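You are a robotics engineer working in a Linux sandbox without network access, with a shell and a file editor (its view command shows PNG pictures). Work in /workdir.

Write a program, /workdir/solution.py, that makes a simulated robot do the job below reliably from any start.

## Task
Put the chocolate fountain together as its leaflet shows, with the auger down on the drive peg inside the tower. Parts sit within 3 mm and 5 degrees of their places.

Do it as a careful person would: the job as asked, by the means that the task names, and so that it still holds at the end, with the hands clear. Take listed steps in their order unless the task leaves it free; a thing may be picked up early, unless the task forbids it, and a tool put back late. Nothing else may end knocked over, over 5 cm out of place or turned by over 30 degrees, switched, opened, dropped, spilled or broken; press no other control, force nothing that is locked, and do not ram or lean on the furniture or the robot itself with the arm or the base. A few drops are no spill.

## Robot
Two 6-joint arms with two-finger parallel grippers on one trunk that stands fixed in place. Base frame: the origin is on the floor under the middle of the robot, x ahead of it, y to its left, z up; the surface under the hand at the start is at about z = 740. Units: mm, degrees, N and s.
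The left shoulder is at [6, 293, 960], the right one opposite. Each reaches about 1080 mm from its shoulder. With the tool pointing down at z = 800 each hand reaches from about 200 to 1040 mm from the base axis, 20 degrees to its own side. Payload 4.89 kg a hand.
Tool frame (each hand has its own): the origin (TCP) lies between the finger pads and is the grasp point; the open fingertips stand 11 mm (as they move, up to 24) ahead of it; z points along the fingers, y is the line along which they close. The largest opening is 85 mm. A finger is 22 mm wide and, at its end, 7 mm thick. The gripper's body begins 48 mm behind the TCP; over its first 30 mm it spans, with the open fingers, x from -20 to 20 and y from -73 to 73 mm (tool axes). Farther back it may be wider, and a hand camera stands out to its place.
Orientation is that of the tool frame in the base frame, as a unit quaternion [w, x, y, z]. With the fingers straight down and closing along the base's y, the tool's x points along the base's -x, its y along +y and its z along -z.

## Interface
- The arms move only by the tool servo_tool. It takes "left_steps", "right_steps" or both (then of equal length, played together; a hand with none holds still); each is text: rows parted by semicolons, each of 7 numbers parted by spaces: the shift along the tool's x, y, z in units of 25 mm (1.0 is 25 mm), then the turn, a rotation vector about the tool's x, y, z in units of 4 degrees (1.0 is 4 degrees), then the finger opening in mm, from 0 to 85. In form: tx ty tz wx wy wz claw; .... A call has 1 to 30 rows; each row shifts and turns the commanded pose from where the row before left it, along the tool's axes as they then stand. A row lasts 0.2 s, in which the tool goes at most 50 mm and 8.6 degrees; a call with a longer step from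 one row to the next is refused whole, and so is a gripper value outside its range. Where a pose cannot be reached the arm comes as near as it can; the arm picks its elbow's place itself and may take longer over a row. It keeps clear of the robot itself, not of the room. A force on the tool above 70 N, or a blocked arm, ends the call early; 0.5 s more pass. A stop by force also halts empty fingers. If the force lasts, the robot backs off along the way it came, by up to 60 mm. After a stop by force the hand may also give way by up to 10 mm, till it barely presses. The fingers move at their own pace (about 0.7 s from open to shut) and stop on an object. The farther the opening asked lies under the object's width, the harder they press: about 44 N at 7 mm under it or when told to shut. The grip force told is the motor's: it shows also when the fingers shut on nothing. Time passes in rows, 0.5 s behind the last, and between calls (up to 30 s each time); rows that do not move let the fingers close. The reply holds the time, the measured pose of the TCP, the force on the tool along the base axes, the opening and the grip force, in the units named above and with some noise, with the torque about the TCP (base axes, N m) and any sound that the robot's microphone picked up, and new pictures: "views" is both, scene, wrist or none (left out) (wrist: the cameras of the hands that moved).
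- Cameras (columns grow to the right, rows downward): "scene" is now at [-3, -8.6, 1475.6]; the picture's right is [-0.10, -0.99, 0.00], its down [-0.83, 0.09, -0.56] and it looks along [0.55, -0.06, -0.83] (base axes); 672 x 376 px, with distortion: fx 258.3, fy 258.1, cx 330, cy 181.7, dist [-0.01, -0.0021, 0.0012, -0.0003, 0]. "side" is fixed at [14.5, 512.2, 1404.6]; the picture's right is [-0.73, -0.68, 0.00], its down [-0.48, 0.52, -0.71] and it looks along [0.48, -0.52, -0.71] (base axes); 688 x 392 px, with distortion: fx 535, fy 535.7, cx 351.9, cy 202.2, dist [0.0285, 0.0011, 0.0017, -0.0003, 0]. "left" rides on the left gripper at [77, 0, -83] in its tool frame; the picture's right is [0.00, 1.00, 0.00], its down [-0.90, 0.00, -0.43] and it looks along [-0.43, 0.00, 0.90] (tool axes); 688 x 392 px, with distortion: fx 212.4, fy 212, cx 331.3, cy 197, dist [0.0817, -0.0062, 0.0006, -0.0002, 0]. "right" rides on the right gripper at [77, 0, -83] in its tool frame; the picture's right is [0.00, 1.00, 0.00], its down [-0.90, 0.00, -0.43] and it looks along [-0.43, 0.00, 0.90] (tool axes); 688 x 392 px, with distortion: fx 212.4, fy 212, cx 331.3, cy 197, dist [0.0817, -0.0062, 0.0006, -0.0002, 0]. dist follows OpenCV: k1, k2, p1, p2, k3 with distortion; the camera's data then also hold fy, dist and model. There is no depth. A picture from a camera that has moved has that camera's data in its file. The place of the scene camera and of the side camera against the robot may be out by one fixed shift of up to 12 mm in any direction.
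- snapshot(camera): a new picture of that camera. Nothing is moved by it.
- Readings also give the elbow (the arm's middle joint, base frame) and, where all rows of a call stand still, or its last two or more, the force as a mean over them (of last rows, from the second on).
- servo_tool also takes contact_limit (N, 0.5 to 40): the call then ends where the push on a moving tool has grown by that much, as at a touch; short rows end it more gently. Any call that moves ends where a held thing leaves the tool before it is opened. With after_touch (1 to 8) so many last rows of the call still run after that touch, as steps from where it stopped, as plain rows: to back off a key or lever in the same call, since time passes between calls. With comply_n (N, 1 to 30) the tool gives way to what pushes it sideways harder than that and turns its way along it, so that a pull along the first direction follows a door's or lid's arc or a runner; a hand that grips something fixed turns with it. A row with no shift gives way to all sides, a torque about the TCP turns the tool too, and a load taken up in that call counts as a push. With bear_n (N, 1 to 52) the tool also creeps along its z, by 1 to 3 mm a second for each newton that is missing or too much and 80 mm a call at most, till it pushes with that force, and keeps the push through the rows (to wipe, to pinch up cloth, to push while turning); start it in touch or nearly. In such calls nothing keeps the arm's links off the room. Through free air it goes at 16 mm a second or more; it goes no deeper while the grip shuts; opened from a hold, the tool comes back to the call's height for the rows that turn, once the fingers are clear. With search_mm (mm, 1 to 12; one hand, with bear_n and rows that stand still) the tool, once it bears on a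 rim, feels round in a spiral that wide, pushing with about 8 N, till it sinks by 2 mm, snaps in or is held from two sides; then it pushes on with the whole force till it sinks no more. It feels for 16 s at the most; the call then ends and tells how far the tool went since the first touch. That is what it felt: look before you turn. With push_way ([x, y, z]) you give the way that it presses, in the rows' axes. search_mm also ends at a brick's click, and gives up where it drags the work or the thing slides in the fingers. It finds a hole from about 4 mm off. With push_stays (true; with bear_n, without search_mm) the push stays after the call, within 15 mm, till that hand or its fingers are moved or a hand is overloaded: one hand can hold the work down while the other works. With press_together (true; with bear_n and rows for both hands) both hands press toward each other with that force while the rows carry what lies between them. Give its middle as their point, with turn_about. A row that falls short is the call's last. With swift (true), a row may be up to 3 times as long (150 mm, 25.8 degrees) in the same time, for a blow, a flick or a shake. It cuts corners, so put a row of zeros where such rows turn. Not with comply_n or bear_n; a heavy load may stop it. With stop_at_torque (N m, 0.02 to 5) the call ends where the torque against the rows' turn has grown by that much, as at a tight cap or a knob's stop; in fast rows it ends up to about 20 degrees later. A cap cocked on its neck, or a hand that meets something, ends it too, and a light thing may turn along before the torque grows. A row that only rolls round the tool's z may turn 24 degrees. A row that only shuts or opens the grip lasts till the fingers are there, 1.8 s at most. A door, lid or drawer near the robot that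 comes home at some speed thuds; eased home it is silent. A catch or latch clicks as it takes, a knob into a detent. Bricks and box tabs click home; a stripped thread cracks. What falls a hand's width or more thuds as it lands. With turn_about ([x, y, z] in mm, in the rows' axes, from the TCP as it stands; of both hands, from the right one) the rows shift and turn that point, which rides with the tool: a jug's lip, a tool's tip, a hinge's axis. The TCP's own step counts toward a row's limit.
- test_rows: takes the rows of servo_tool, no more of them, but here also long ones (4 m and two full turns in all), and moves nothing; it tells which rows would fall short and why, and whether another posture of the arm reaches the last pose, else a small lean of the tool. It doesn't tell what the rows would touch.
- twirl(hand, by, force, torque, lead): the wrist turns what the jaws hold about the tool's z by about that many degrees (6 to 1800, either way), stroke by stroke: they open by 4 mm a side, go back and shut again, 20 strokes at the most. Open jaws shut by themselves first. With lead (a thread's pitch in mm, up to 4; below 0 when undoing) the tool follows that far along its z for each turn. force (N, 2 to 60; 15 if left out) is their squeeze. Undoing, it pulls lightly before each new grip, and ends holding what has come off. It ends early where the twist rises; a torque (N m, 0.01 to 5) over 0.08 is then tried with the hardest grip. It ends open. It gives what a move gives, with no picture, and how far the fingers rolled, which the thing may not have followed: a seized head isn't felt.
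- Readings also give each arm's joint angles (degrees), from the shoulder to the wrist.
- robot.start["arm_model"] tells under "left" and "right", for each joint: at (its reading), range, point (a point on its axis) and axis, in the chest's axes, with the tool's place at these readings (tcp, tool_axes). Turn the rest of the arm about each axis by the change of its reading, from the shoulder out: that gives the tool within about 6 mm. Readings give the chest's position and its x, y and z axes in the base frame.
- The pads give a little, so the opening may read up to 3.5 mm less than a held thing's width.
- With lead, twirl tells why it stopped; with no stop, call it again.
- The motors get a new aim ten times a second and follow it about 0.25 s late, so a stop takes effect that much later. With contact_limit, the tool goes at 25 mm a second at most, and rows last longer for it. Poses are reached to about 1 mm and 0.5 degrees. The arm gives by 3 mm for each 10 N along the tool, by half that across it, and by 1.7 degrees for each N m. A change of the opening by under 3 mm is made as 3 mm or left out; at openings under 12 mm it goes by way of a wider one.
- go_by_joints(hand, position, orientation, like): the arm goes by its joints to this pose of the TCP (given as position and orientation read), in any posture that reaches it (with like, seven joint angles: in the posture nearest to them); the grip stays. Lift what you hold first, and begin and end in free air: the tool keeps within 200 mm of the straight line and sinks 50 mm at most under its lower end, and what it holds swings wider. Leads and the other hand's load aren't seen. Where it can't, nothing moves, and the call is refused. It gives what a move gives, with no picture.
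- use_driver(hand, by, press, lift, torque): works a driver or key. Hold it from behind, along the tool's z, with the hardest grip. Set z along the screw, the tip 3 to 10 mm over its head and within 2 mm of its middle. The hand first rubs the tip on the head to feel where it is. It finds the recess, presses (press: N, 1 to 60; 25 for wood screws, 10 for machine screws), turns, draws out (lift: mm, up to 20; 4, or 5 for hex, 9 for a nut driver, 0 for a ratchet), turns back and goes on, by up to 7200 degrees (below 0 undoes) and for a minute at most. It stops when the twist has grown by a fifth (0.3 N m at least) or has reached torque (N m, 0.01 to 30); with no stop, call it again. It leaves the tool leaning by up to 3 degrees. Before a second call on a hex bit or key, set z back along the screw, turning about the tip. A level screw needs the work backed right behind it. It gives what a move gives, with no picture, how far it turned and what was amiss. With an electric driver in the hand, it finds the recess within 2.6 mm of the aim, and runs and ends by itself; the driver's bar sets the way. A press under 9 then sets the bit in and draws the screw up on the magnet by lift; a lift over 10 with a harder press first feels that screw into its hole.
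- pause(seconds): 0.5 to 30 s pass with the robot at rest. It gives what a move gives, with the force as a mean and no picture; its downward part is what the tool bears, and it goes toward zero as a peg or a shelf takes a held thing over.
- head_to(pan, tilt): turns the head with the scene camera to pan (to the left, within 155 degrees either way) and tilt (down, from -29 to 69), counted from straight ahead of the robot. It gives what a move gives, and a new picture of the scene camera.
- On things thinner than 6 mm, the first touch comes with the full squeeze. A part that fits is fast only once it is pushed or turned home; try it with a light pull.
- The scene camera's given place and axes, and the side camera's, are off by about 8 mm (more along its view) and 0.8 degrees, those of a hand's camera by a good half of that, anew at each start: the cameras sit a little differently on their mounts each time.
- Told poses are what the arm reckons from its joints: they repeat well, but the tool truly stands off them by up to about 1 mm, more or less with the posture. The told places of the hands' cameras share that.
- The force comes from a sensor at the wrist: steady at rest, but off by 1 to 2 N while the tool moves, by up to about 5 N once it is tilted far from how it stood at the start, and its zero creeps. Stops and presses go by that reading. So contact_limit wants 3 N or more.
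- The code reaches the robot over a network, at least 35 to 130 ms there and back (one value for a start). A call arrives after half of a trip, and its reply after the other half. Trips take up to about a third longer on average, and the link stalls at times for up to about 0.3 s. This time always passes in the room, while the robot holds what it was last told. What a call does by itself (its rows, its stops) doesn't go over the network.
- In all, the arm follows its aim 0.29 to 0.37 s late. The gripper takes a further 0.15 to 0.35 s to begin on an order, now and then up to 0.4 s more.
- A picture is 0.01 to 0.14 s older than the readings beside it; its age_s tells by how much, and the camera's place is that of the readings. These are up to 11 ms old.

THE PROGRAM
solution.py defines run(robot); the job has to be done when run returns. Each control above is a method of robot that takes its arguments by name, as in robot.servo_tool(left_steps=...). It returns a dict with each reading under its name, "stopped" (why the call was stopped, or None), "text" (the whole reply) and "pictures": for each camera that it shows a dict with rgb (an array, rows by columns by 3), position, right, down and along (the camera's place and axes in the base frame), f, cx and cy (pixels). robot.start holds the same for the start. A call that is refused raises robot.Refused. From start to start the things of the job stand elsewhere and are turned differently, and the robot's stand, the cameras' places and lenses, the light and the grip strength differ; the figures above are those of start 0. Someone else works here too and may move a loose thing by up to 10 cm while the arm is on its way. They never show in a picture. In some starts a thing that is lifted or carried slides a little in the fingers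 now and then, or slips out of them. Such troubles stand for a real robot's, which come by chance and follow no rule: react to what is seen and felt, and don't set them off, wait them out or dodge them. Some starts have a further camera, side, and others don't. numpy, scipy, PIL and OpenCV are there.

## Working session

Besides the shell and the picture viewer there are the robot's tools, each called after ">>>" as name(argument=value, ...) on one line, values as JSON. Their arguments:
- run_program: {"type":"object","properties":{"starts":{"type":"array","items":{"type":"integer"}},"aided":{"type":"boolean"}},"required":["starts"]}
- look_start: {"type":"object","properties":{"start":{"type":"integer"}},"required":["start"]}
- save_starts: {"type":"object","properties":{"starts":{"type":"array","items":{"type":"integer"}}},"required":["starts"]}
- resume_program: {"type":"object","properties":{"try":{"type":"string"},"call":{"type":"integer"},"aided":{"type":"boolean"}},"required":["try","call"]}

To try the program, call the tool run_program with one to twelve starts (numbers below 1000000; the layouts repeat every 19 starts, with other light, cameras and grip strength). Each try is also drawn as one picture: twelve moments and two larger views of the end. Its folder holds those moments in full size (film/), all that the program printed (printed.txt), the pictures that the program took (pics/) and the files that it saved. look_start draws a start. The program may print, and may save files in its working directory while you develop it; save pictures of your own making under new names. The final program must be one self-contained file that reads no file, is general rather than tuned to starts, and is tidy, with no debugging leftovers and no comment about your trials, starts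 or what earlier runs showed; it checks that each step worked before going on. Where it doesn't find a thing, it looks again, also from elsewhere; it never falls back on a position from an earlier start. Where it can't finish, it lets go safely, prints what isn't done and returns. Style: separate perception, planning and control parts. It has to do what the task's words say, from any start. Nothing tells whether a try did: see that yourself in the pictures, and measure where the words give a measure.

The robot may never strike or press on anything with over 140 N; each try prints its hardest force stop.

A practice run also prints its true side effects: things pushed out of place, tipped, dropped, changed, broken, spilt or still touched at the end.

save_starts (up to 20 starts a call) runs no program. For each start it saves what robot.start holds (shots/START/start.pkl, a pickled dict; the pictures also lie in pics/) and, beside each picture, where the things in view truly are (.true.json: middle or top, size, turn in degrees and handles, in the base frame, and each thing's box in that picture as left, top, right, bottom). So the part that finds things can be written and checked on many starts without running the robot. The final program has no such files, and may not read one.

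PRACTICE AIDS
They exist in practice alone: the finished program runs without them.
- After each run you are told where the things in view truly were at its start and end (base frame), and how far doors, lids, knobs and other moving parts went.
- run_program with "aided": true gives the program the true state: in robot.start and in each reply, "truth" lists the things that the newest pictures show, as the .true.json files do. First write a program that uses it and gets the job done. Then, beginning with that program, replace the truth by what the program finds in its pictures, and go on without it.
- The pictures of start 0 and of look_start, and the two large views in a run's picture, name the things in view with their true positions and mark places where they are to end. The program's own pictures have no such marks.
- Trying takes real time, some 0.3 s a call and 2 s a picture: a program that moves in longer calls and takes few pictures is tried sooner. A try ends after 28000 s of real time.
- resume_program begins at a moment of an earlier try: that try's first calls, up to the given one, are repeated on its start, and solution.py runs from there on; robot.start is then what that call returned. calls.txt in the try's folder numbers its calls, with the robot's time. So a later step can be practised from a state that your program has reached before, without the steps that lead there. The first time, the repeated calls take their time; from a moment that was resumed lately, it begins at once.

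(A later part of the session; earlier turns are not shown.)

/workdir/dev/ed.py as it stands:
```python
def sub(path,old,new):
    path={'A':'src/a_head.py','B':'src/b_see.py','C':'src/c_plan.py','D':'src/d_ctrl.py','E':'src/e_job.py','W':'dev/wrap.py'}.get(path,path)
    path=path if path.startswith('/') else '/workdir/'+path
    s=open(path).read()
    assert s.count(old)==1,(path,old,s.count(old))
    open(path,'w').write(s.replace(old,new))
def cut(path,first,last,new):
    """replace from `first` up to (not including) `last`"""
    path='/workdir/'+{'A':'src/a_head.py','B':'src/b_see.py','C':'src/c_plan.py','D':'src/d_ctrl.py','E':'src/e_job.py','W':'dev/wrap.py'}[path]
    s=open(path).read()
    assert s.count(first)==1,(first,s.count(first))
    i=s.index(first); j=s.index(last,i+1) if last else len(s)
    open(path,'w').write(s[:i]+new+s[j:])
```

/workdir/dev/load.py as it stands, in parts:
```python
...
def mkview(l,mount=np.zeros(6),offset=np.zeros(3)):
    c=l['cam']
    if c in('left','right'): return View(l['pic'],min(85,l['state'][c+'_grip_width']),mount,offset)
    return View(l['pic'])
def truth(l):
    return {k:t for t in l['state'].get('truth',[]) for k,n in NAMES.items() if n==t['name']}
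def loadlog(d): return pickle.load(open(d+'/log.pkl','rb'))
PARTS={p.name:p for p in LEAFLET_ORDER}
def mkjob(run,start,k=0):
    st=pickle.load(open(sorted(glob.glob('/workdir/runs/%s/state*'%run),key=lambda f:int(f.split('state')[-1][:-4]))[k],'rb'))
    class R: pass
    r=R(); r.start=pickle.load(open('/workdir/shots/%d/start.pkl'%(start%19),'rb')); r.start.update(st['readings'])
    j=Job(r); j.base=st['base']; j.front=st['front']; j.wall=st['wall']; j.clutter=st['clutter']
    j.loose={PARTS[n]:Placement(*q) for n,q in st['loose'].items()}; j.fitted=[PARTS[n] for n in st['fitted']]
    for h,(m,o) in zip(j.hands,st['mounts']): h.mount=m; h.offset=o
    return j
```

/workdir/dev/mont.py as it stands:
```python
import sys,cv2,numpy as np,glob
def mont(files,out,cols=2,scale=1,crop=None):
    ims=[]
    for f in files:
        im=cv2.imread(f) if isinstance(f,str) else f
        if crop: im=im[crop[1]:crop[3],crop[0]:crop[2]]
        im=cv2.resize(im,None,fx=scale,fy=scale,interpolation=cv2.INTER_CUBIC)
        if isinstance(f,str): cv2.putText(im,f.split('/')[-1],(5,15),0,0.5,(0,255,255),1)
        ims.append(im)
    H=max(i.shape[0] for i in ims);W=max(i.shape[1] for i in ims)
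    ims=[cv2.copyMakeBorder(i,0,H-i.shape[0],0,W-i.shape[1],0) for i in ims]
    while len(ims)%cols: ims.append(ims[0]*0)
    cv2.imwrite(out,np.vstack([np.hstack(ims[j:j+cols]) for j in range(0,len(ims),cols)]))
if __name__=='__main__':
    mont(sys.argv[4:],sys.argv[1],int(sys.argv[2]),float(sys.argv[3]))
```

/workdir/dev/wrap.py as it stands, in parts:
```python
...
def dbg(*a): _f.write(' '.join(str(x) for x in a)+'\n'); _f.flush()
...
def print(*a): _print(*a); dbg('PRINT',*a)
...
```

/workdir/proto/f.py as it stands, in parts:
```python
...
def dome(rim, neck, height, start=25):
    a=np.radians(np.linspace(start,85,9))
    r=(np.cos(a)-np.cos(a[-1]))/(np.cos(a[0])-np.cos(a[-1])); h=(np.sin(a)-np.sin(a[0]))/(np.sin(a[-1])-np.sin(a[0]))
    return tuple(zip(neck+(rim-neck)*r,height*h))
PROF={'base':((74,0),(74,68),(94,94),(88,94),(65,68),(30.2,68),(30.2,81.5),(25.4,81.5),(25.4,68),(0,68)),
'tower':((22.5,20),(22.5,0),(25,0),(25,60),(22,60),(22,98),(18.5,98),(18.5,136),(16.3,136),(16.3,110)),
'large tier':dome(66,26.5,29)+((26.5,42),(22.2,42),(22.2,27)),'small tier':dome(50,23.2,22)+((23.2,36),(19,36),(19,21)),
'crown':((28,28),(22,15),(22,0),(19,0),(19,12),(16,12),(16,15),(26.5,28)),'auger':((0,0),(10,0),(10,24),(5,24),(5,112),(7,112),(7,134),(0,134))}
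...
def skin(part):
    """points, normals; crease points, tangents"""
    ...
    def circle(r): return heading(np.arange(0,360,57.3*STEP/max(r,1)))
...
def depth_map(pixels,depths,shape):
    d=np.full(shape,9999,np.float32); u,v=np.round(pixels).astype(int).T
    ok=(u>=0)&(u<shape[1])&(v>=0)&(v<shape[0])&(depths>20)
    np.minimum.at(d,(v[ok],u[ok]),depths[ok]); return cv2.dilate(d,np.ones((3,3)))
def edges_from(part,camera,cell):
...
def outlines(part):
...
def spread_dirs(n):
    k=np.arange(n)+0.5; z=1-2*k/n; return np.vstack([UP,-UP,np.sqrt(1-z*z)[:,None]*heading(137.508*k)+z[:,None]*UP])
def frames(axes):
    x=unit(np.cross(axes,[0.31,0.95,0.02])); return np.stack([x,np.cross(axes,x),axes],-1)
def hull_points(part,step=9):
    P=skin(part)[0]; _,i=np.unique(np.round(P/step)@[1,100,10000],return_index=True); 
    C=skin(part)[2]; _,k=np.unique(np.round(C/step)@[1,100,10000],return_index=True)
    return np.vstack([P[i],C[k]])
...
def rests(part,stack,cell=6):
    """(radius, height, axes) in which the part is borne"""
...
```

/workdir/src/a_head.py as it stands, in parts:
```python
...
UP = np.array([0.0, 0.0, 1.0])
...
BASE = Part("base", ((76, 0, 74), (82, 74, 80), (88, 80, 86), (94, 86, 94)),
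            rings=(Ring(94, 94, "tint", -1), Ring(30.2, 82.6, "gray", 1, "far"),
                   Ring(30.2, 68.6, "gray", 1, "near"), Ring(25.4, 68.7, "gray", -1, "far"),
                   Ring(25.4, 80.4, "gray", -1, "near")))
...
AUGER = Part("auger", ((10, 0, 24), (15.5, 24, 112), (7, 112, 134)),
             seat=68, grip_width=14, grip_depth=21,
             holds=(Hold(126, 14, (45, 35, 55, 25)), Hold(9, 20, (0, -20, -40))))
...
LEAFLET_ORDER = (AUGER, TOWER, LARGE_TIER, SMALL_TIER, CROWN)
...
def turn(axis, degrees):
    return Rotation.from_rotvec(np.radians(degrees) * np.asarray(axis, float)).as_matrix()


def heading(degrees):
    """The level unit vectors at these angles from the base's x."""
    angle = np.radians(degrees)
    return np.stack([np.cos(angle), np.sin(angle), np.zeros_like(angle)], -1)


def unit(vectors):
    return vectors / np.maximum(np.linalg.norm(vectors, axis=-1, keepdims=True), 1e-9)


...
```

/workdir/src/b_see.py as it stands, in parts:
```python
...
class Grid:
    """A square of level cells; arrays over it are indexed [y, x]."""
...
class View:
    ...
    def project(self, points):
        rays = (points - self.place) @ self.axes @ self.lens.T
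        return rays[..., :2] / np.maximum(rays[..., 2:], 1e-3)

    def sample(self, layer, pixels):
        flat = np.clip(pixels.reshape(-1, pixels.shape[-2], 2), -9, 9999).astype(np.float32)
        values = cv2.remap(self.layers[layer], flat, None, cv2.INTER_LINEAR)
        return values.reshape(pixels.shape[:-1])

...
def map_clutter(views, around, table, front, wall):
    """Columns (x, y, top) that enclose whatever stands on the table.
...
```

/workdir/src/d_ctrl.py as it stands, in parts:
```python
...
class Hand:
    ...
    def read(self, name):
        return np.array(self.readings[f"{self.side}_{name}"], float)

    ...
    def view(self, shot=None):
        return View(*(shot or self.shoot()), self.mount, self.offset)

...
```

```bash
cd /workdir; cat > proto/m.py <<'E'
BINS=8
def edge_layers(view, stack, base):
    """oriented edge strength, and the depth of the fountain"""
    shape=view.layers['seen'].shape
    grads=[]
    for name in ('gray','tint'):
        im=view.layers[name]
        if name=='gray': im=np.log(im+0.25)*1.25
        im=cv2.GaussianBlur(im,(0,0),0.8)-cv2.GaussianBlur(im,(0,0),3)
        grads.append((cv2.Sobel(im,-1,1,0)/8,cv2.Sobel(im,-1,0,1)/8))
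    ang=np.pi*np.arange(BINS)/BINS   # tangent direction
    g=np.array([np.sqrt(sum((gy*np.float32(np.cos(a))-gx*np.float32(np.sin(a)))**2 for gx,gy in grads)) for a in ang])
    g=np.maximum(g-1.5*np.roll(g,BINS//2,0),0)
    resp=g/np.sqrt(g*g+G0**2)
    pts=np.vstack([skin(p)[0]+base+(p.seat+p.height/2)*UP for p in stack])
    depth=depth_map(view.project(pts),(pts-view.place)@view.axes[:,2],shape)
    known=np.zeros(resp.shape,np.uint8)
    for p in stack:
        mid=base+(p.seat+p.height/2)*UP
        if p is AUGER: continue
        P,T=edges_from(p,view.place-mid,0.7); P=P+mid
        px=view.project(P); t=view.project(P+T)-px; u,v=np.round(px).astype(int).T
        ok=(u>=0)&(u<shape[1])&(v>=0)&(v<shape[0]); ok[ok]&=((P-view.place)@view.axes[:,2])[ok]<depth[v[ok],u[ok]]+3
        b=np.round(np.arctan2(t[:,1],t[:,0])/np.pi*BINS).astype(int)
        for k in (-1,0,1): known[(b[ok]+k)%BINS,v[ok],u[ok]]=1
    resp*=1-KN*np.array([cv2.dilate(k,np.ones((5,5))) for k in known],np.float32)
    depth[view.layers['seen']<0.5]=0
    return resp,depth
G0=0.012; KN=0.8
class Edges:
    def __init__(s,view,stack,base):
        s.view=view; s.resp,s.depth=edge_layers(view,stack,base); s.maps={}
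        s.cam=np.float32(view.lens@view.axes.T)
    def map(s,blur):
        if blur not in s.maps:
            s.maps[blur]=np.array([cv2.GaussianBlur(r,(0,0),blur)-cv2.GaussianBlur(r,(0,0),2.5*blur+2) for r in s.resp]).ravel()*max(1,blur/1.5)
        return s.maps[blur]
    def match(s,part,mids,axes,blur,count=K):
        rel=np.float32(mids-s.view.place); cam=-unit(np.einsum('ni,nij->nj',rel,axes))
        i=np.minimum(np.degrees(np.arccos(np.clip(cam[:,2],-1,1)))//10,17).astype(int); j=(np.degrees(np.arctan2(cam[:,1],cam[:,0]))//10%36).astype(int)
        t=outlines(part)[i,j,:count].reshape(len(mids),-1,3)
        q=t@(s.cam@axes).transpose(0,2,1)+(rel@s.cam.T)[:,None]
        z=np.maximum(q[...,2],1); u,v=q[...,0]/z,q[...,1]/z
        b=np.rint(np.arctan2(v[:,1::2]-v[:,::2],u[:,1::2]-u[:,::2])*np.float32(BINS/np.pi)).astype(np.int32)&(BINS-1)
        H,W=s.depth.shape
        at=np.clip(v[:,::2]+0.5,0,H-1).astype(np.int32)*W+np.clip(u[:,::2]+0.5,0,W-1).astype(np.int32)
        vis=z[:,::2]-6<s.depth.ravel()[at]
        return (s.map(blur)[b*(H*W)+at]*vis).mean(1),vis.mean(1)
def score(edges,part,mids,axes,blur,count=K):
    out=[]
    for a in range(0,len(mids),4000):
        tot,vis=np.sum([e.match(part,mids[a:a+4000],axes[a:a+4000],blur,count) for e in edges],0)
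        out.append(tot/(vis+PRIOR*len(edges)))
    return np.concatenate(out)
PRIOR=0.3
def refine(edges,part,mids,axes,rng,plan=((3,3,6),(3,2,4),(1.6,1.5,3),(1.6,1,2),(0.9,0.7,1.5),(0.9,0.4,1)),n=80):
    for blur,dp,da in plan:
        m=len(mids)
        sh=rng.normal(size=(m,n,3))*dp; rv=rng.normal(size=(m,n,3))*np.radians(da)*[1,1,2.5 if part is AUGER else 0]*(40/np.hypot(part.radius,part.height/2))**0.7*1.3
        sh[:,0]=rv[:,0]=0
        R=np.float32(axes[:,None]@Rotation.from_rotvec(rv.reshape(-1,3)).as_matrix().reshape(m,n,3,3))
        sc=score(edges,part,(mids[:,None]+sh).reshape(-1,3),R.reshape(-1,3,3),blur).reshape(m,n)
        w=np.exp((sc-sc.max(1,keepdims=True))/(0.35*sc.std(1,keepdims=True)+1e-6)); w/=w.sum(1,keepdims=True)
        mids=mids+(w[...,None]*sh).sum(1); axes=np.float32(axes@Rotation.from_rotvec((w[...,None]*rv).sum(1)).as_matrix())
    return score(edges,part,mids,axes,0.9),mids,axes
def case(run):
    d='/workdir/runs/'+run; log=loadlog(d)
    st=pickle.load(open(sorted(glob.glob(d+'/state*'),key=lambda f:int(f.split('state')[-1][:-4]))[-1],'rb'))
    stack=[BASE]+[PARTS[n] for n in st['fitted']]; part=LEAFLET_ORDER[len(stack)-1]
    mk=lambda l:mkview(l,*st['mounts'][l['cam']=='right'])
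    close=[mk(l) for l in log if l['tag'].endswith('_jrun/shoot')]
    wide=[mk(l) for l in log if 'sweep' in l['tag']][-10:]
    t=[truth(l)[part.name] for l in log[-16:] if part.name in truth(l)]
    return st,stack,part,close,wide,(t[-1] if t else None),log
def draw(view,part,mid,axes,half=95,S=320,extra=None):
    z=unit(mid-view.place); x=unit(np.cross(view.axes[:,1],z)); y=np.cross(z,x); D=np.linalg.norm(mid-view.place)
    g=(np.arange(S)-S/2)*2*half/S; px=view.project(mid+g[None,:,None]*x+g[:,None,None]*y).astype(np.float32)
    im=cv2.remap(view.layers['gray'] if extra is None else extra,px,None,cv2.INTER_CUBIC); im=cv2.cvtColor(np.uint8(np.clip(im*130,0,255)),cv2.COLOR_GRAY2BGR)
    P,_=edges_from(part,(view.place-mid)@axes,2.5); q=P@axes.T+mid-view.place
    for a in (np.stack([q@x,q@y],1)/(q@z)[:,None]*D*S/2/half+S/2): cv2.circle(im,tuple(map(int,np.round(a))),0,(0,0,255),-1)
    return im
E
cat > /tmp/t.py <<'E'
exec(open('/workdir/dev/load.py').read()); exec(open('/workdir/proto/f.py').read()); exec(open('/workdir/proto/m.py').read())
ims=[]; out={}
for n in (0,1,12,14,17,2,3,7,8):
    st,stack,part,close,wide,t,log=case('014_start%d'%n); t0=time.time()
    E=[Edges(v,stack,st['base']) for v in close]; outlines(part); t1=time.time()
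    R=np.float32(frames(spread_dirs(300)))
    if part is AUGER: R=np.float32(np.vstack([R@turn(UP,a) for a in (0,90,180,270)]))
    mids=np.tile(np.array(t['centre']),(len(R),1)); sc=score(E,part,mids,R,3); k=np.argsort(-sc)[:12]
    s,m,a=refine(E,part,mids[k],R[k],np.random.default_rng(0)); b=s.argmax()
    print(n,part.name,len(close),'coarse',sc[k[:3]],'fine',np.sort(s)[::-1][:6],m[b]-t['centre'],'tilt',np.degrees(np.arccos(a[b][2,2])).round(),t['tilt'],'%.1f %.1f'%(t1-t0,time.time()-t1))
    out[n]=(m[b],a[b])
    vis=[e.match(part,m[b:b+1],a[b:b+1],0.9)[1][0]/np.linalg.norm(e.view.place-m[b]) for e in E]; e=E[int(np.argmax(vis))]
    ims+=[draw(e.view,part,m[b],a[b],S=260),draw(e.view,part,m[b],a[b],S=260,extra=e.resp.max(0)*1.9)]
pickle.dump(out,open('/tmp/poses.pkl','wb'))
mont(ims,'/tmp/v.png',6)
E
python /tmp/t.py
```

```text
0 tower 6 coarse [0.14 0.13 0.12] fine [0.11 0.1  0.1  0.09 0.09 0.09] [-1.31 -2.96  0.66] tilt 123.0 76 0.4 0.4
1 auger 6 coarse [0.12 0.12 0.11] fine [0.07 0.06 0.06 0.06 0.06 0.06] [-0.43  3.42 -1.72] tilt 28.0 0 1.3 0.4
12 auger 6 coarse [0.17 0.17 0.17] fine [0.11 0.11 0.1  0.1  0.09 0.09] [-2.25 -3.83  1.15] tilt 14.0 0 0.3 0.5
14 auger 6 coarse [0.1  0.09 0.09] fine [0.06 0.06 0.05 0.05 0.05 0.05] [-4.78  0.35 -5.08] tilt 173.0 0 0.3 0.5
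17 auger 6 coarse [0.11 0.1  0.1 ] fine [0.07 0.06 0.06 0.06 0.06 0.06] [ 2.37  2.2  -0.95] tilt 25.0 0 0.3 0.4
2 auger 6 coarse [0.25 0.16 0.15] fine [0.16 0.15 0.15 0.14 0.13 0.13] [ 0.1  -0.26  0.45] tilt 94.0 90 0.3 0.4
3 large tier 6 coarse [0.46 0.45 0.44] fine [0.13 0.12 0.12 0.12 0.12 0.12] [-4.24  3.67 -3.9 ] tilt 167.0 180 0.4 0.4
7 auger 6 coarse [0.07 0.05 0.05] fine [0.07 0.05 0.05 0.05 0.05 0.05] [-4.84  1.39 -0.7 ] tilt 175.0 0 0.3 0.4
8 small tier 6 coarse [0.17 0.14 0.12] fine [0.1  0.1  0.09 0.09 0.09 0.09] [ 2.36  0.17 -2.12] tilt 58.0 66 0.4 0.4
```

View /tmp/v.png

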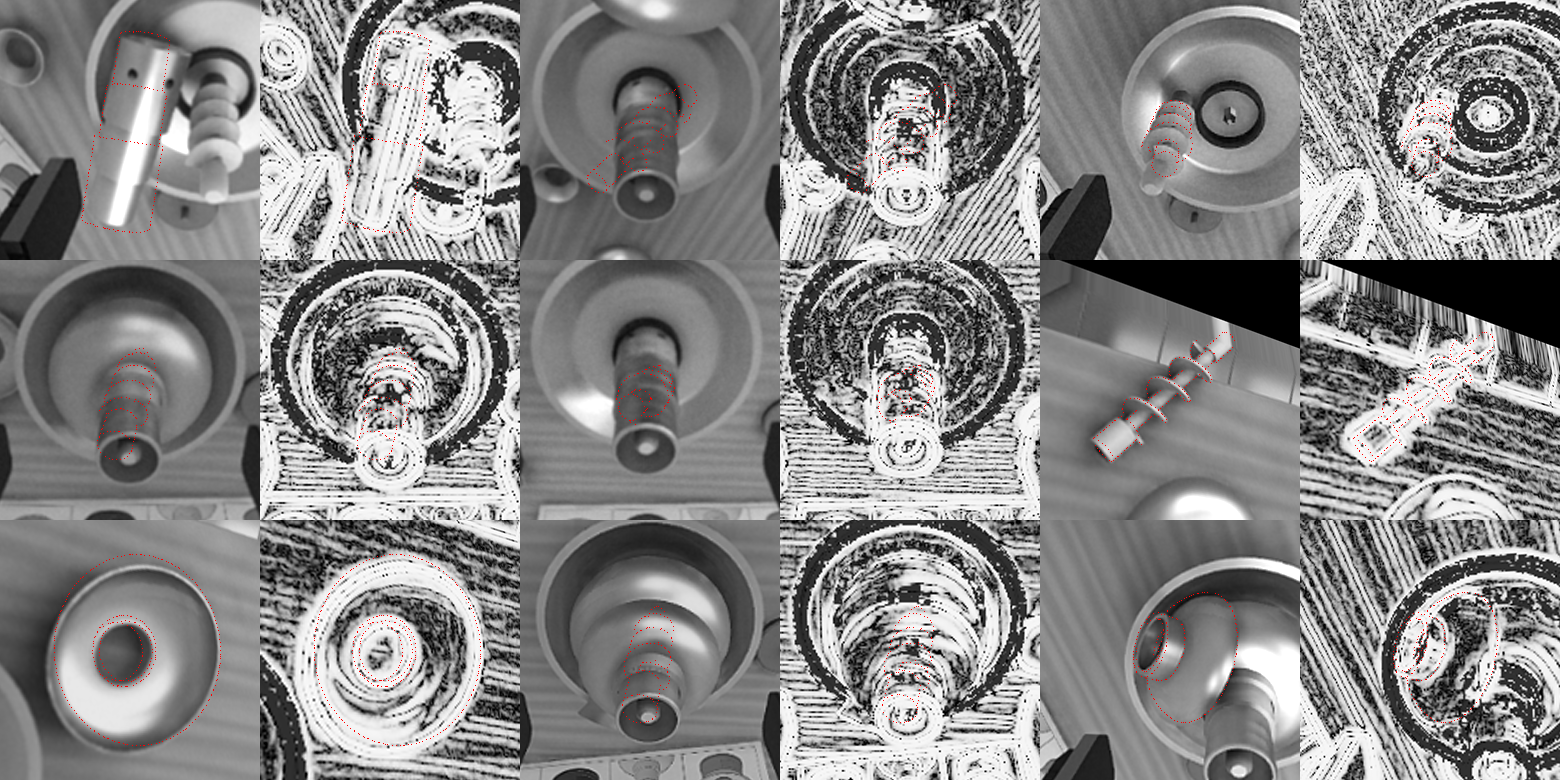

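```bash
cd /workdir; cat > /tmp/e.py <<'E'
exec(open('/workdir/dev/ed.py').read())
sub('proto/m.py',"im=cv2.GaussianBlur(im,(0,0),0.8)-cv2.GaussianBlur(im,(0,0),3)","im=cv2.GaussianBlur(im,(0,0),0.7)")
sub('proto/m.py',"""    g=np.maximum(g-1.5*np.roll(g,BINS//2,0),0)
    resp=g/np.sqrt(g*g+G0**2)
""","""    def sh(im,a,d): return cv2.warpAffine(im,np.float32([[1,0,-d*np.sin(a)],[0,1,d*np.cos(a)]]),im.shape[::-1])
    ridge=np.array([np.maximum(x-np.maximum(sh(x,a,1.5),sh(x,a,-1.5)),0) for x,a in zip(g,ang)])
    ridge*=np.clip(1-2*np.roll(g,BINS//2,0)/(g+1e-6),0,1)
    resp=ridge**2/(ridge**2+G0**2)
""")
sub('proto/m.py',"    stack=[BASE]+[PARTS[n] for n in st['fitted']]; part=LEAFLET_ORDER[len(stack)-1]","""    part=PARTS[[l for l in open(d+'/dbg.txt') if l.startswith('DROP')][-1][5:].split(' d=')[0]]; stack=[BASE,*LEAFLET_ORDER[:LEAFLET_ORDER.index(part)]]""")
sub('proto/m.py',"G0=0.012","G0=0.01")
E
python /tmp/e.py; python /tmp/t.py
```

```text
0 tower 6 coarse [0.06 0.05 0.05] fine [0.09 0.09 0.09 0.09 0.07 0.06] [-0.67 -0.01 -1.11] tilt 77.0 76 0.5 0.5
1 large tier 6 coarse [0.06 0.04 0.04] fine [0.1  0.1  0.1  0.09 0.09 0.09] [-0.78 -1.57 -0.15] tilt 61.0 61 0.6 0.5
12 auger 6 coarse [0.05 0.05 0.05] fine [0.11 0.1  0.09 0.09 0.09 0.09] [ 0.72 -0.09  0.91] tilt 0.0 0 1.5 0.5
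14 small tier 6 coarse [0.13 0.13 0.12] fine [0.12 0.12 0.11 0.11 0.11 0.11] [ 2.48  2.14 -1.37] tilt 177.0 180 0.5 0.5
17 large tier 6 coarse [0.08 0.08 0.06] fine [0.1 0.1 0.1 0.1 0.1 0.1] [-1.66 -0.93 -3.8 ] tilt 179.0 180 0.4 0.5
2 auger 6 coarse [0.1  0.06 0.06] fine [0.14 0.13 0.12 0.11 0.11 0.1 ] [-0.83  0.26  1.17] tilt 93.0 90 0.4 0.5
3 large tier 6 coarse [0.15 0.14 0.14] fine [0.14 0.13 0.13 0.13 0.13 0.13] [ 0.11  1.   -4.11] tilt 178.0 180 0.4 0.5
7 crown 6 coarse [0.03 0.03 0.02] fine [0.06 0.05 0.05 0.05 0.05 0.05] [-1.71  0.4   4.64] tilt 56.0 55 0.6 0.4
8 small tier 6 coarse [0.06 0.04 0.03] fine [0.08 0.07 0.07 0.07 0.07 0.07] [ 1.01  1.32 -1.71] tilt 64.0 66 0.5 0.5
```

View /tmp/v.png

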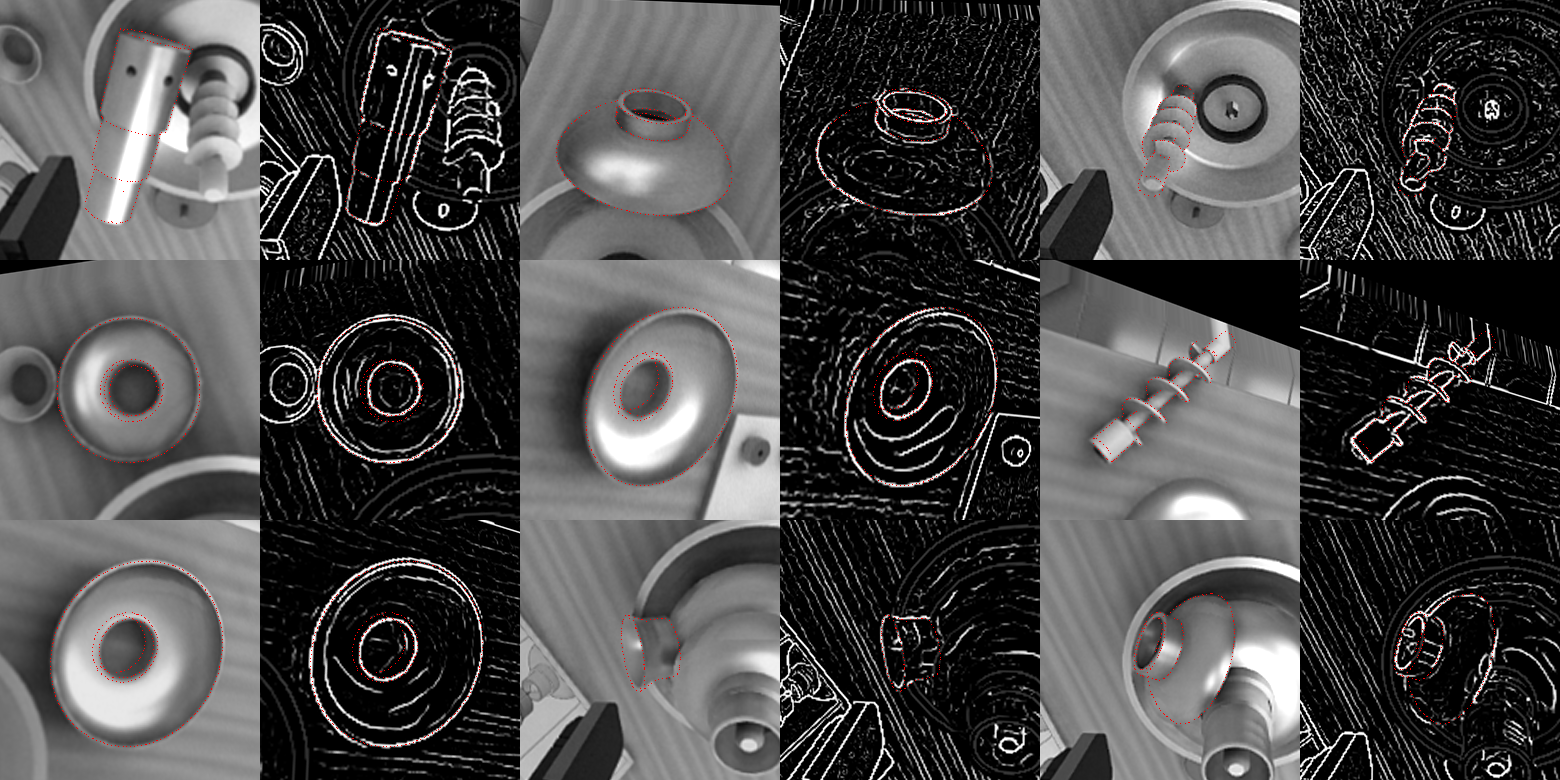

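```bash
cd /workdir; cat > /tmp/t2.py <<'E'
exec(open('/workdir/dev/load.py').read()); exec(open('/workdir/proto/f.py').read()); exec(open('/workdir/proto/m.py').read())
poses=pickle.load(open('/tmp/poses.pkl','rb'))
def rect(view,rgb,mid,half,S=420):
    z=unit(mid-view.place); x=unit(np.cross(view.axes[:,1],z)); y=np.cross(z,x)
    g=(np.arange(S)-S/2)*2*half/S; px=view.project(mid+g[None,:,None]*x+g[:,None,None]*y).astype(np.float32)
    return cv2.remap(rgb,px,None,cv2.INTER_CUBIC)[...,::-1].copy()
ims=[]
for n,half,cnt in ((7,42,4),(3,80,2),(14,62,2),(1,80,2),(16,70,2)):
    st,stack,part,close,wide,t,log=case('014_start%d'%n)
    mid=np.array(t['centre']); c=[]
    for l in log[-16:]:
        if l['cam']=='scene': continue
        v=mkview(l,*st['mounts'][l['cam']=='right']); px=v.project(mid)
        if 40<px[0]<640 and 20<px[1]<260: c.append((np.linalg.norm(v.place-mid),v,l))
    c.sort(key=lambda x:x[0])
    for d,v,l in c[:cnt]:
        p=l['pic']; und=cv2.undistort(np.array(p['rgb']),v.lens,np.array(p['dist'])); ims.append(rect(v,und,mid,half,380))
mont(ims,'/tmp/v.png',4)
E
python /tmp/t2.py
```

```text
(no output)
```

View /tmp/v.png

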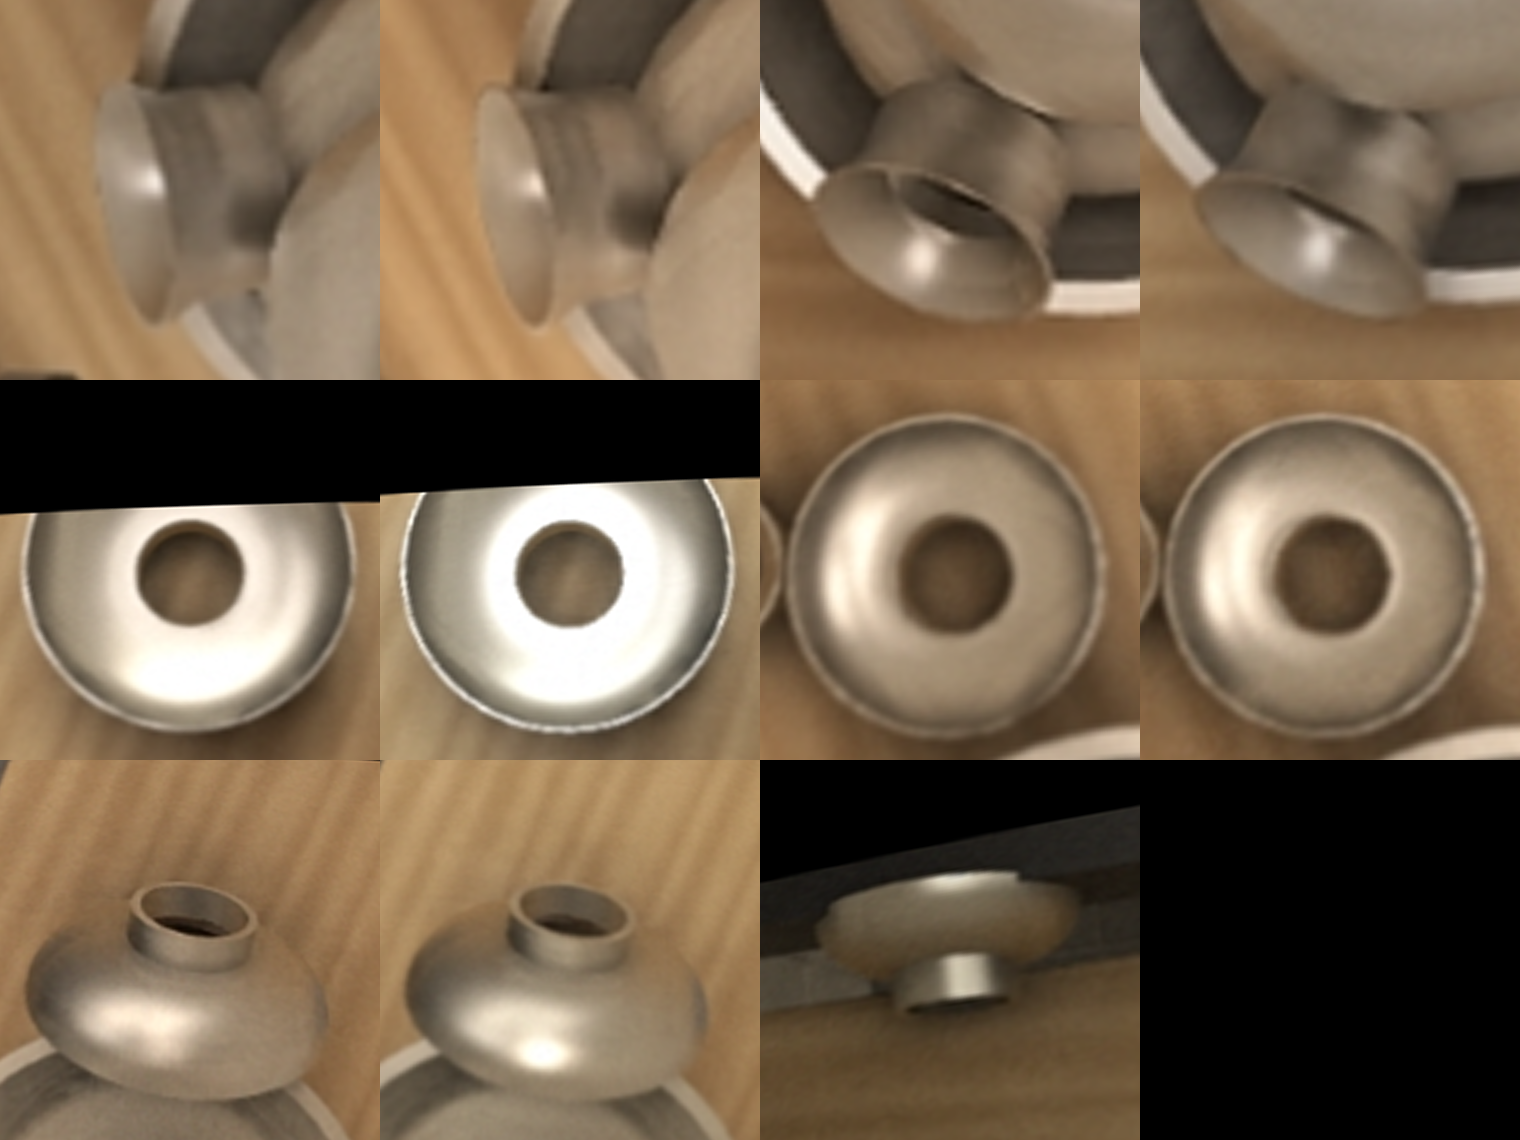

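```bash
cd /workdir; cat > /tmp/t3.py <<'E'
exec(open('/workdir/dev/load.py').read()); exec(open('/workdir/proto/f.py').read()); exec(open('/workdir/proto/m.py').read())
poses=pickle.load(open('/tmp/poses.pkl','rb'))
name=sys.argv[1]; part=PARTS[name]; samples=[]
for n in (0,1,12,14,17,2,3,7,8):
    st,stack,p,close,wide,t,log=case('014_start%d'%n)
    if p is part: mid,ax,views=np.array(t['centre']),poses[n][1],close+wide
    elif part not in stack:
        t=[truth(l)[name] for l in log[-16:] if name in truth(l)]
        if not t or t[-1]['tilt']>0: continue
        mid,ax,views=np.array(t[-1]['centre']),np.eye(3),close+wide
    else: continue
    if p is part and t['tilt']==180: ax=np.diag([1.,-1,-1])
    views=[v for v in views if np.linalg.norm(v.place-mid)<480 and v.sample('seen',v.project(mid[None])[None])[0,0]>0.9]
    views.sort(key=lambda v:np.linalg.norm(v.place-mid))
    if views: samples.append([[Edges(v,stack,st['base']) for v in views[:(6 if p is part else 3)]],mid,np.float32(ax),p is part])
print([(len(s[0]),s[3]) for s in samples])
def prof(x):
    if name=='crown':
        r1,h1,ri,h3,r3,rt,R=x; return ((R,28),(r1,h1),(r1,0),(ri,0),(ri,h3-3),(r3,h3-3),(r3,h3),(rt,28))
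    if name=='tower':
        r0,h1,r1,h2,r2,ri=x; return ((22.5,20),(22.5,0),(r0,0),(r0,h1),(r1,h1),(r1,h2),(r2,h2),(r2,136),(ri,136),(ri,110))
    R,t,rn,ri,h,hi,start=x
    return ((ri,hi),)+dome(R-t,ri,hi,start)[::-1][1:]+dome(R,rn,h,start)+((rn,part.height),(ri,part.height),(ri,hi))
x=np.array({'crown':[22,17,19,15,16,27,28],'large tier':[66,3,26.5,22.2,29,27,25],'small tier':[50,3,23.2,19,22,20,25],'tower':[25,60,22,98,18.5,16.3]}[name],float)
def ev(x):
    PROF[name]=prof(x); skin.cache_clear(); tot=[]
    for E,mid,ax,f in samples:
        for e in E:
            P,T=edges_from(part,(e.view.place-mid)@ax,1.5); P=P@ax.T+mid; px=e.view.project(P); t=e.view.project(P+T@ax.T)-px
            b=np.round(np.arctan2(t[:,1],t[:,0])/np.pi*BINS).astype(int)%BINS
            m=e.map(0.9).reshape(BINS,*e.depth.shape)
            val=ndimage.map_coordinates(m,[b,px[:,1],px[:,0]],order=1); vis=(P-e.view.place)@e.view.axes[:,2]-6<ndimage.map_coordinates(e.depth,[px[:,1],px[:,0]],order=0)
            tot.append((val*vis).mean()*(1.5 if f else 1))
    return np.mean(tot)
def repose():
    PROF[name]=prof(x); skin.cache_clear(); outlines.cache_clear()
    for s in samples:
        if len(s[0])>1:
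            sc,m,a=refine(s[0],part,np.tile(s[1],(6,1)),np.tile(s[2],(6,1,1)),np.random.default_rng(0),plan=((1.2,0.5,0.5),(0.9,0.4,0.5),(0.9,0.3,0.3)))
            d=m.mean(0)-s[1]; print(s[3],d,end=' '); s[1]=s[1]+np.clip(d*[1,1,0],-0.8,0.8)
    print()
best=ev(x); print(best)
for step in (2,1,1,0.5):
    for i in range(len(x)):
        for sg in (1,-1):
            imp=False
            for _ in range(4):
                y=x.copy(); y[i]+=sg*step*(5 if i==6 and 'tier' in name else 1); s=ev(y)
                if s>best: best,x,imp=s,y,True
                else: break
            if imp: break
    print(step,best,x,flush=True); repose(); best=ev(x)
E
(python /tmp/t3.py crown; python /tmp/t3.py tower) > /tmp/o1.txt 2>&1 & (python /tmp/t3.py 'small tier'; python /tmp/t3.py 'large tier') > /tmp/o2.txt 2>&1; wait; cat /tmp/o1.txt /tmp/o2.txt
```

```text
[(3, False), (3, False), (3, False), (3, False), (3, False), (3, False), (3, False), (6, True), (3, False)]
0.16711336
2 0.1691895 [22. 13. 19. 13. 16. 29. 28.]
False [-0.69  0.5   0.07] False [-0.22  0.21  0.12] False [ 1.49  0.13 -0.4 ] False [ 0.9   1.09 -0.38] False [-0.16  1.24 -0.98] False [ 1.2  -0.16 -0.3 ] False [-0.84  1.7  -0.59] True [ 1.45  0.35 -0.01] False [ 1.43  0.83 -0.51] 
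1 0.19428924 [22. 15. 19. 14. 16. 29. 28.]
False [-0.03  0.    0.17] False [0.09 0.13 0.14] False [ 0.48  0.   -0.41] False [ 0.36  0.46 -0.47] False [ 0.1  -0.17 -0.63] False [ 0.44  0.02 -0.92] False [-0.35  1.29 -0.07] True [ 0.96  0.21 -0.45] False [ 0.95  0.12 -0.38] 
1 0.20429651 [22. 15. 19. 14. 16. 29. 28.]
False [-0.01  0.01  0.17] False [0.03 0.02 0.16] False [ 0.01  0.01 -0.54] False [ 0.13  0.02 -0.62] False [ 0.12 -0.03 -0.71] False [ 0.04 -0.14 -1.1 ] False [-0.01  0.67  0.09] True [ 0.28  0.02 -0.67] False [ 0.2  -0.02 -0.45] 
0.5 0.20945165 [22.5 15.  20.  14.  16.  28.5 28. ]
False [ 0.04 -0.01  0.23] False [-0.04 -0.04  0.26] False [ 0.28 -0.63 -0.61] False [-0.22 -0.03 -0.45] False [-0.24  0.04 -0.99] False [ 0.54 -0.11 -0.25] False [-0.09  0.01  0.32] True [ 0.06  0.29 -0.98] False [-0.01 -0.39 -0.5 ] 
[(6, True), (3, False), (3, False)]
0.09862257
2 0.10447309 [25.  58.  22.  98.  18.5 16.3]
True [ 0.1  0.5 -0.8] False [ 0.32  0.27 -0.21] False [-0.23  0.28 -0.64] 
1 0.11141044 [25.  58.  22.  97.  18.5 16.3]
True [-0.2  -0.05 -0.9 ] False [ 0.04  0.27 -0.34] False [-0.21  0.24 -0.45] 
1 0.110768504 [25.  58.  22.  97.  18.5 16.3]
True [-0.04 -0.05 -0.81] False [ 0.1   0.   -0.44] False [-0.29  0.1  -0.51] 
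0.5 0.110909015 [24.5 58.  22.  97.  18.5 16.3]
True [ 0.28  0.09 -0.94] False [ 0.08  0.15 -0.44] False [ 0.09 -0.15 -0.08] 
[(3, False), (3, False), (3, False), (6, True), (3, False), (3, False), (3, False), (6, True)]
0.10723603
2 0.11379605 [50.  -1.  19.2 19.  22.  20.  25. ]
False [ 0.5   0.75 -0.57] False [-0.76 -0.63 -0.43] False [0.8  0.03 0.34] True [ 0.94  1.24 -0.41] False [ 0.98 -0.15  0.47] False [-0.22  1.08 -0.29] False [-0.43  0.88 -0.94] True [ 0.49 -0.17 -0.63] 
1 0.13654672 [50.  -1.  18.2 20.  23.  20.  30. ]
False [ 0.34  0.37 -0.64] False [ 0.14  0.09 -0.56] False [ 0.91 -0.23  0.24] True [ 0.28  0.27 -0.41] False [0.98 0.01 0.3 ] False [ 0.48 -0.11  0.14] False [ 0.29  0.8  -0.77] True [ 0.17  0.24 -0.28] 
1 0.13828002 [50.  -1.  18.2 20.  23.  20.  30. ]
False [-0.01 -0.04 -0.66] False [ 0.04  0.04 -0.62] False [ 0.17 -0.04  0.06] True [-0.    0.   -0.47] False [ 0.63 -0.05  0.26] False [ 0.07 -0.02  0.03] False [ 0.09  0.18 -0.72] True [ 0.11  0.05 -0.32] 
0.5 0.1457697 [50.  -0.5 18.2 19.5 23.  20.  27.5]
False [-0.16 -0.05 -0.13] False [ 0.13 -0.03 -0.27] False [-0.82  0.41  0.56] True [-0.05  0.14 -0.73] False [-0.69 -0.29  0.29] False [-0.2   0.38  0.41] False [-0.56 -0.33 -0.42] True [-0.2   0.26 -0.14] 
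[(3, False), (6, True), (3, False), (6, True), (3, False), (6, True)]
0.1371815
2 0.14867827 [66.   3.  22.5 24.2 29.  27.  -5. ]
False [ 1.15 -0.78 -1.14] True [-0.35 -1.66 -0.59] False [ 0.85 -1.39 -0.22] True [-0.37 -1.81 -0.76] False [ 0.69 -1.1  -1.34] True [-0.34 -0.43  0.27] 
1 0.19136372 [66.   1.  21.5 23.2 29.  27.  -5. ]
False [-0.33  0.03 -0.34] True [-0.07 -0.74 -0.43] False [ 0.53 -0.58 -0.91] True [-0.42 -1.43 -1.11] False [-0.02  0.02 -0.15] True [ 0.13 -0.11 -0.81] 
1 0.20955862 [66.   1.  21.5 23.2 29.  26.  -5. ]
False [ 0.46 -0.34 -0.36] True [ 0.03 -0.06 -0.13] False [ 0.43 -0.46 -0.51] True [ 0.04 -1.17 -0.9 ] False [ 0.03 -0.42 -0.48] True [-0.19 -0.01 -0.79] 
0.5 0.22178215 [66.   0.5 21.5 23.2 28.5 26.  -5. ]
False [-0.17  0.12 -0.35] True [-0.43 -0.02 -0.6 ] False [ 0.09  0.35 -1.08] True [-0.12 -0.54 -0.89] False [ 0.3   0.18 -0.28] True [ 0.12 -0.3  -0.81] 
```

```bash
cd /workdir; cat >> proto/m.py <<'E'
def tier(R,rn,ri,h,hi,H): return dome(R-3,ri,hi,20)[::-1]+dome(R,rn,h,20)+((rn,H),(ri,H),(ri,hi))
PROF.update({'large tier':tier(66,26.5,22.2,29,26.5,42),'small tier':tier(50,23.2,19,22.5,20,36),
 'crown':((28,28),(22,15),(22,0),(19,0),(19,11),(16,11),(16,14),(28,28)),
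 'tower':((22,58),(22,0),(25,0),(25,58),(22,58),(22,97),(18.5,97),(18.5,136),(16.3,136),(16.3,97))})
def hypotheses(part,stack,base,cells,cell=6):
    rows,R,far=rests(part,stack,cell); rng=np.random.default_rng(0)
    n=np.ceil(2*np.pi*(rows[:,0]+15)/cell).astype(int); idx=np.repeat(np.arange(len(rows)),n)
    az=(np.arange(len(idx))-np.repeat(np.cumsum(n)-n,n)+rng.random(len(rows))[idx])/n[idx]*360
    r,z,k=rows[idx].T
    mids=base+r[:,None]*heading(az)+z[:,None]*UP; axes=np.float32(Rotation.from_rotvec(np.radians(az)[:,None]*UP).as_matrix())@R[k.astype(int)]
    cells=cells[np.linalg.norm(cells-base[:2],axis=1)>94+part.radius/2]
    low=-(hull_points(part)@R[:,2].T).min(0)
    m2=np.column_stack([np.repeat(cells,len(R),0),np.tile(low+base[2],len(cells))]); a2=np.tile(R,(len(cells),1,1))
    mids,axes=np.vstack([mids,m2]),np.vstack([axes,a2])
    if part is AUGER: axes=axes@np.float32(Rotation.from_rotvec(rng.random(len(axes))[:,None]*2*np.pi*UP).as_matrix())
    return mids,axes,len(idx)
def search(E,part,mids,axes,blur=3,keep=40):
    for count,top in ((16,len(mids)//12),(K,3000)):
        sc=score(E,part,mids,axes,blur,count); k=np.argsort(-sc)[:top]; mids,axes=mids[k],axes[k]
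    feats=np.column_stack([mids,30*axes[:,:,2]]); pick=[]; free=np.ones(len(mids),bool)
    while free.any() and len(pick)<keep:
        i=free.argmax(); pick.append(i); free&=np.linalg.norm(feats-feats[i],axis=1)>10
    s,m,a=refine(E,part,mids[pick],axes[pick],np.random.default_rng(0),n=60)
    k=np.argsort(-s); return s[k],m[k],a[k],k
E
cat > /tmp/t4.py <<'E'
exec(open('/workdir/dev/load.py').read()); exec(open('/workdir/proto/f.py').read()); exec(open('/workdir/proto/m.py').read())
for n in map(int,sys.argv[2:]):
    st,stack,part,close,wide,t,log=case('014_start%d'%n); t0=time.time(); base=st['base']; C=np.array(t['centre'])
    if sys.argv[1]=='wide':
        cols=map_clutter(wide,base,base[2],st['front'],st['wall']); g=Grid(base,450,7); P=np.column_stack([g.x.ravel(),g.y.ravel()])
        from scipy.spatial import cKDTree
        cells=P[cKDTree(cols[:,:2]).query(P)[0]<9]; views=wide
    else:
        g=Grid(C+[11,-8,0],40,5); cells=np.column_stack([g.x.ravel(),g.y.ravel()]); views=close
    E=[Edges(v,stack,base) for v in views]
    mids,axes,nf=hypotheses(part,stack,base,cells); t1=time.time()
    s,m,a,k=search(E,part,mids,axes,2 if views is wide else 3)
    err=np.linalg.norm(m-C,axis=1); tilt=np.degrees(np.arccos(a[:,2,2])); good=(err<7)&(abs(tilt-t['tilt'])<10)
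    print(n,part.name,nf,len(mids)-nf,'best %.3f'%s[0],m[0]-C,tilt[0].round(),t['tilt'],'good %.3f rank %d'%(s[good].max(initial=0),k[good].min(initial=99)),'bad %.3f far %.3f'%(s[~good].max(initial=0),s[err>30].max(initial=0)),'%.1f %.1f'%(t1-t0,time.time()-t1),flush=True)
E
export OMP_NUM_THREADS=1 OPENBLAS_NUM_THREADS=1; python /tmp/t4.py close 0 1 12 14 17 2 3 7 8 > /tmp/o1.txt 2>&1 & python /tmp/t4.py wide 0 1 12 14 17 2 3 7 8 16 > /tmp/o2.txt 2>&1; wait; cat /tmp/o1.txt /tmp/o2.txt
```

```text
0 tower 1042087 13288 best 0.090 [-0.1   0.71 -1.31] 76.0 76 good 0.090 rank 1 bad 0.082 far 0.082 3.2 6.6
1 large tier 1022565 29898 best 0.102 [-1.06 -1.51 -1.5 ] 61.0 61 good 0.102 rank 1 bad 0.088 far 0.088 2.3 6.7
12 auger 1233114 3322 best 0.078 [-2.24 -3.04 -3.65] 178.0 0 good 0.070 rank 2 bad 0.078 far 0.050 1.8 9.0
14 small tier 1713039 85164 best 0.133 [ 1.46  0.69 -0.16] 176.0 180 good 0.133 rank 0 bad 0.117 far 0.063 1.9 10.7
17 large tier 1022565 87278 best 0.108 [-0.82 -0.88 -3.24] 177.0 180 good 0.108 rank 1 bad 0.100 far 0.087 2.5 7.2
2 auger 1233114 87278 best 0.138 [-0.98  0.46  0.35] 94.0 90 good 0.138 rank 1 bad 0.103 far 0.059 1.8 7.6
3 large tier 1022565 85768 best 0.157 [-0.54 -1.43  3.69] 177.0 180 good 0.157 rank 0 bad 0.080 far 0.062 2.4 6.8
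7 crown 2765911 24160 best 0.064 [ 45.48  18.64 -82.18] 101.0 55 good 0.045 rank 26 bad 0.064 far 0.064 2.3 15.3
8 small tier 1713039 1812 best 0.078 [ 0.6   0.8  -0.19] 65.0 66 good 0.078 rank 0 bad 0.053 far 0.049 2.0 10.0
0 tower 1042087 1197430 best 0.095 [ 0.77  0.56 -3.02] 76.0 76 good 0.095 rank 8 bad 0.070 far 0.070 3.5 21.6
1 large tier 1022565 924422 best 0.095 [ 0.12 -0.47 -2.36] 61.0 61 good 0.095 rank 0 bad 0.045 far 0.045 2.7 19.4
12 auger 1233114 943750 best 0.069 [ 2.55 -0.8   1.77] 0.0 0 good 0.069 rank 14 bad 0.062 far 0.062 2.2 22.0
14 small tier 1713039 1182934 best 0.111 [2.16 0.51 0.14] 176.0 180 good 0.111 rank 0 bad 0.091 far 0.076 2.2 26.7
17 large tier 1022565 1101696 best 0.120 [-1.2  -4.36  1.58] 178.0 180 good 0.120 rank 0 bad 0.077 far 0.077 2.7 19.8
2 auger 1233114 1290748 best 0.079 [ 5.68 -3.56 -1.44] 92.0 90 good 0.079 rank 2 bad 0.069 far 0.069 2.3 25.2
3 large tier 1022565 1022270 best 0.107 [-0.41  0.32 -1.14] 180.0 180 good 0.107 rank 27 bad 0.059 far 0.059 2.5 18.3
7 crown 2765911 1097166 best 0.083 [175.27 132.51 -87.36] 60.0 55 good 0.082 rank 25 bad 0.083 far 0.083 2.3 33.0
8 small tier 1713039 855868 best 0.073 [229.75  23.14 -72.  ] 73.0 66 good 0.061 rank 17 bad 0.073 far 0.073 2.0 23.4
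16 small tier 1713039 952810 best 0.061 [461.54 196.78  25.73] 79.0 88 good 0.000 rank 99 bad 0.061 far 0.061 2.1 23.9
```

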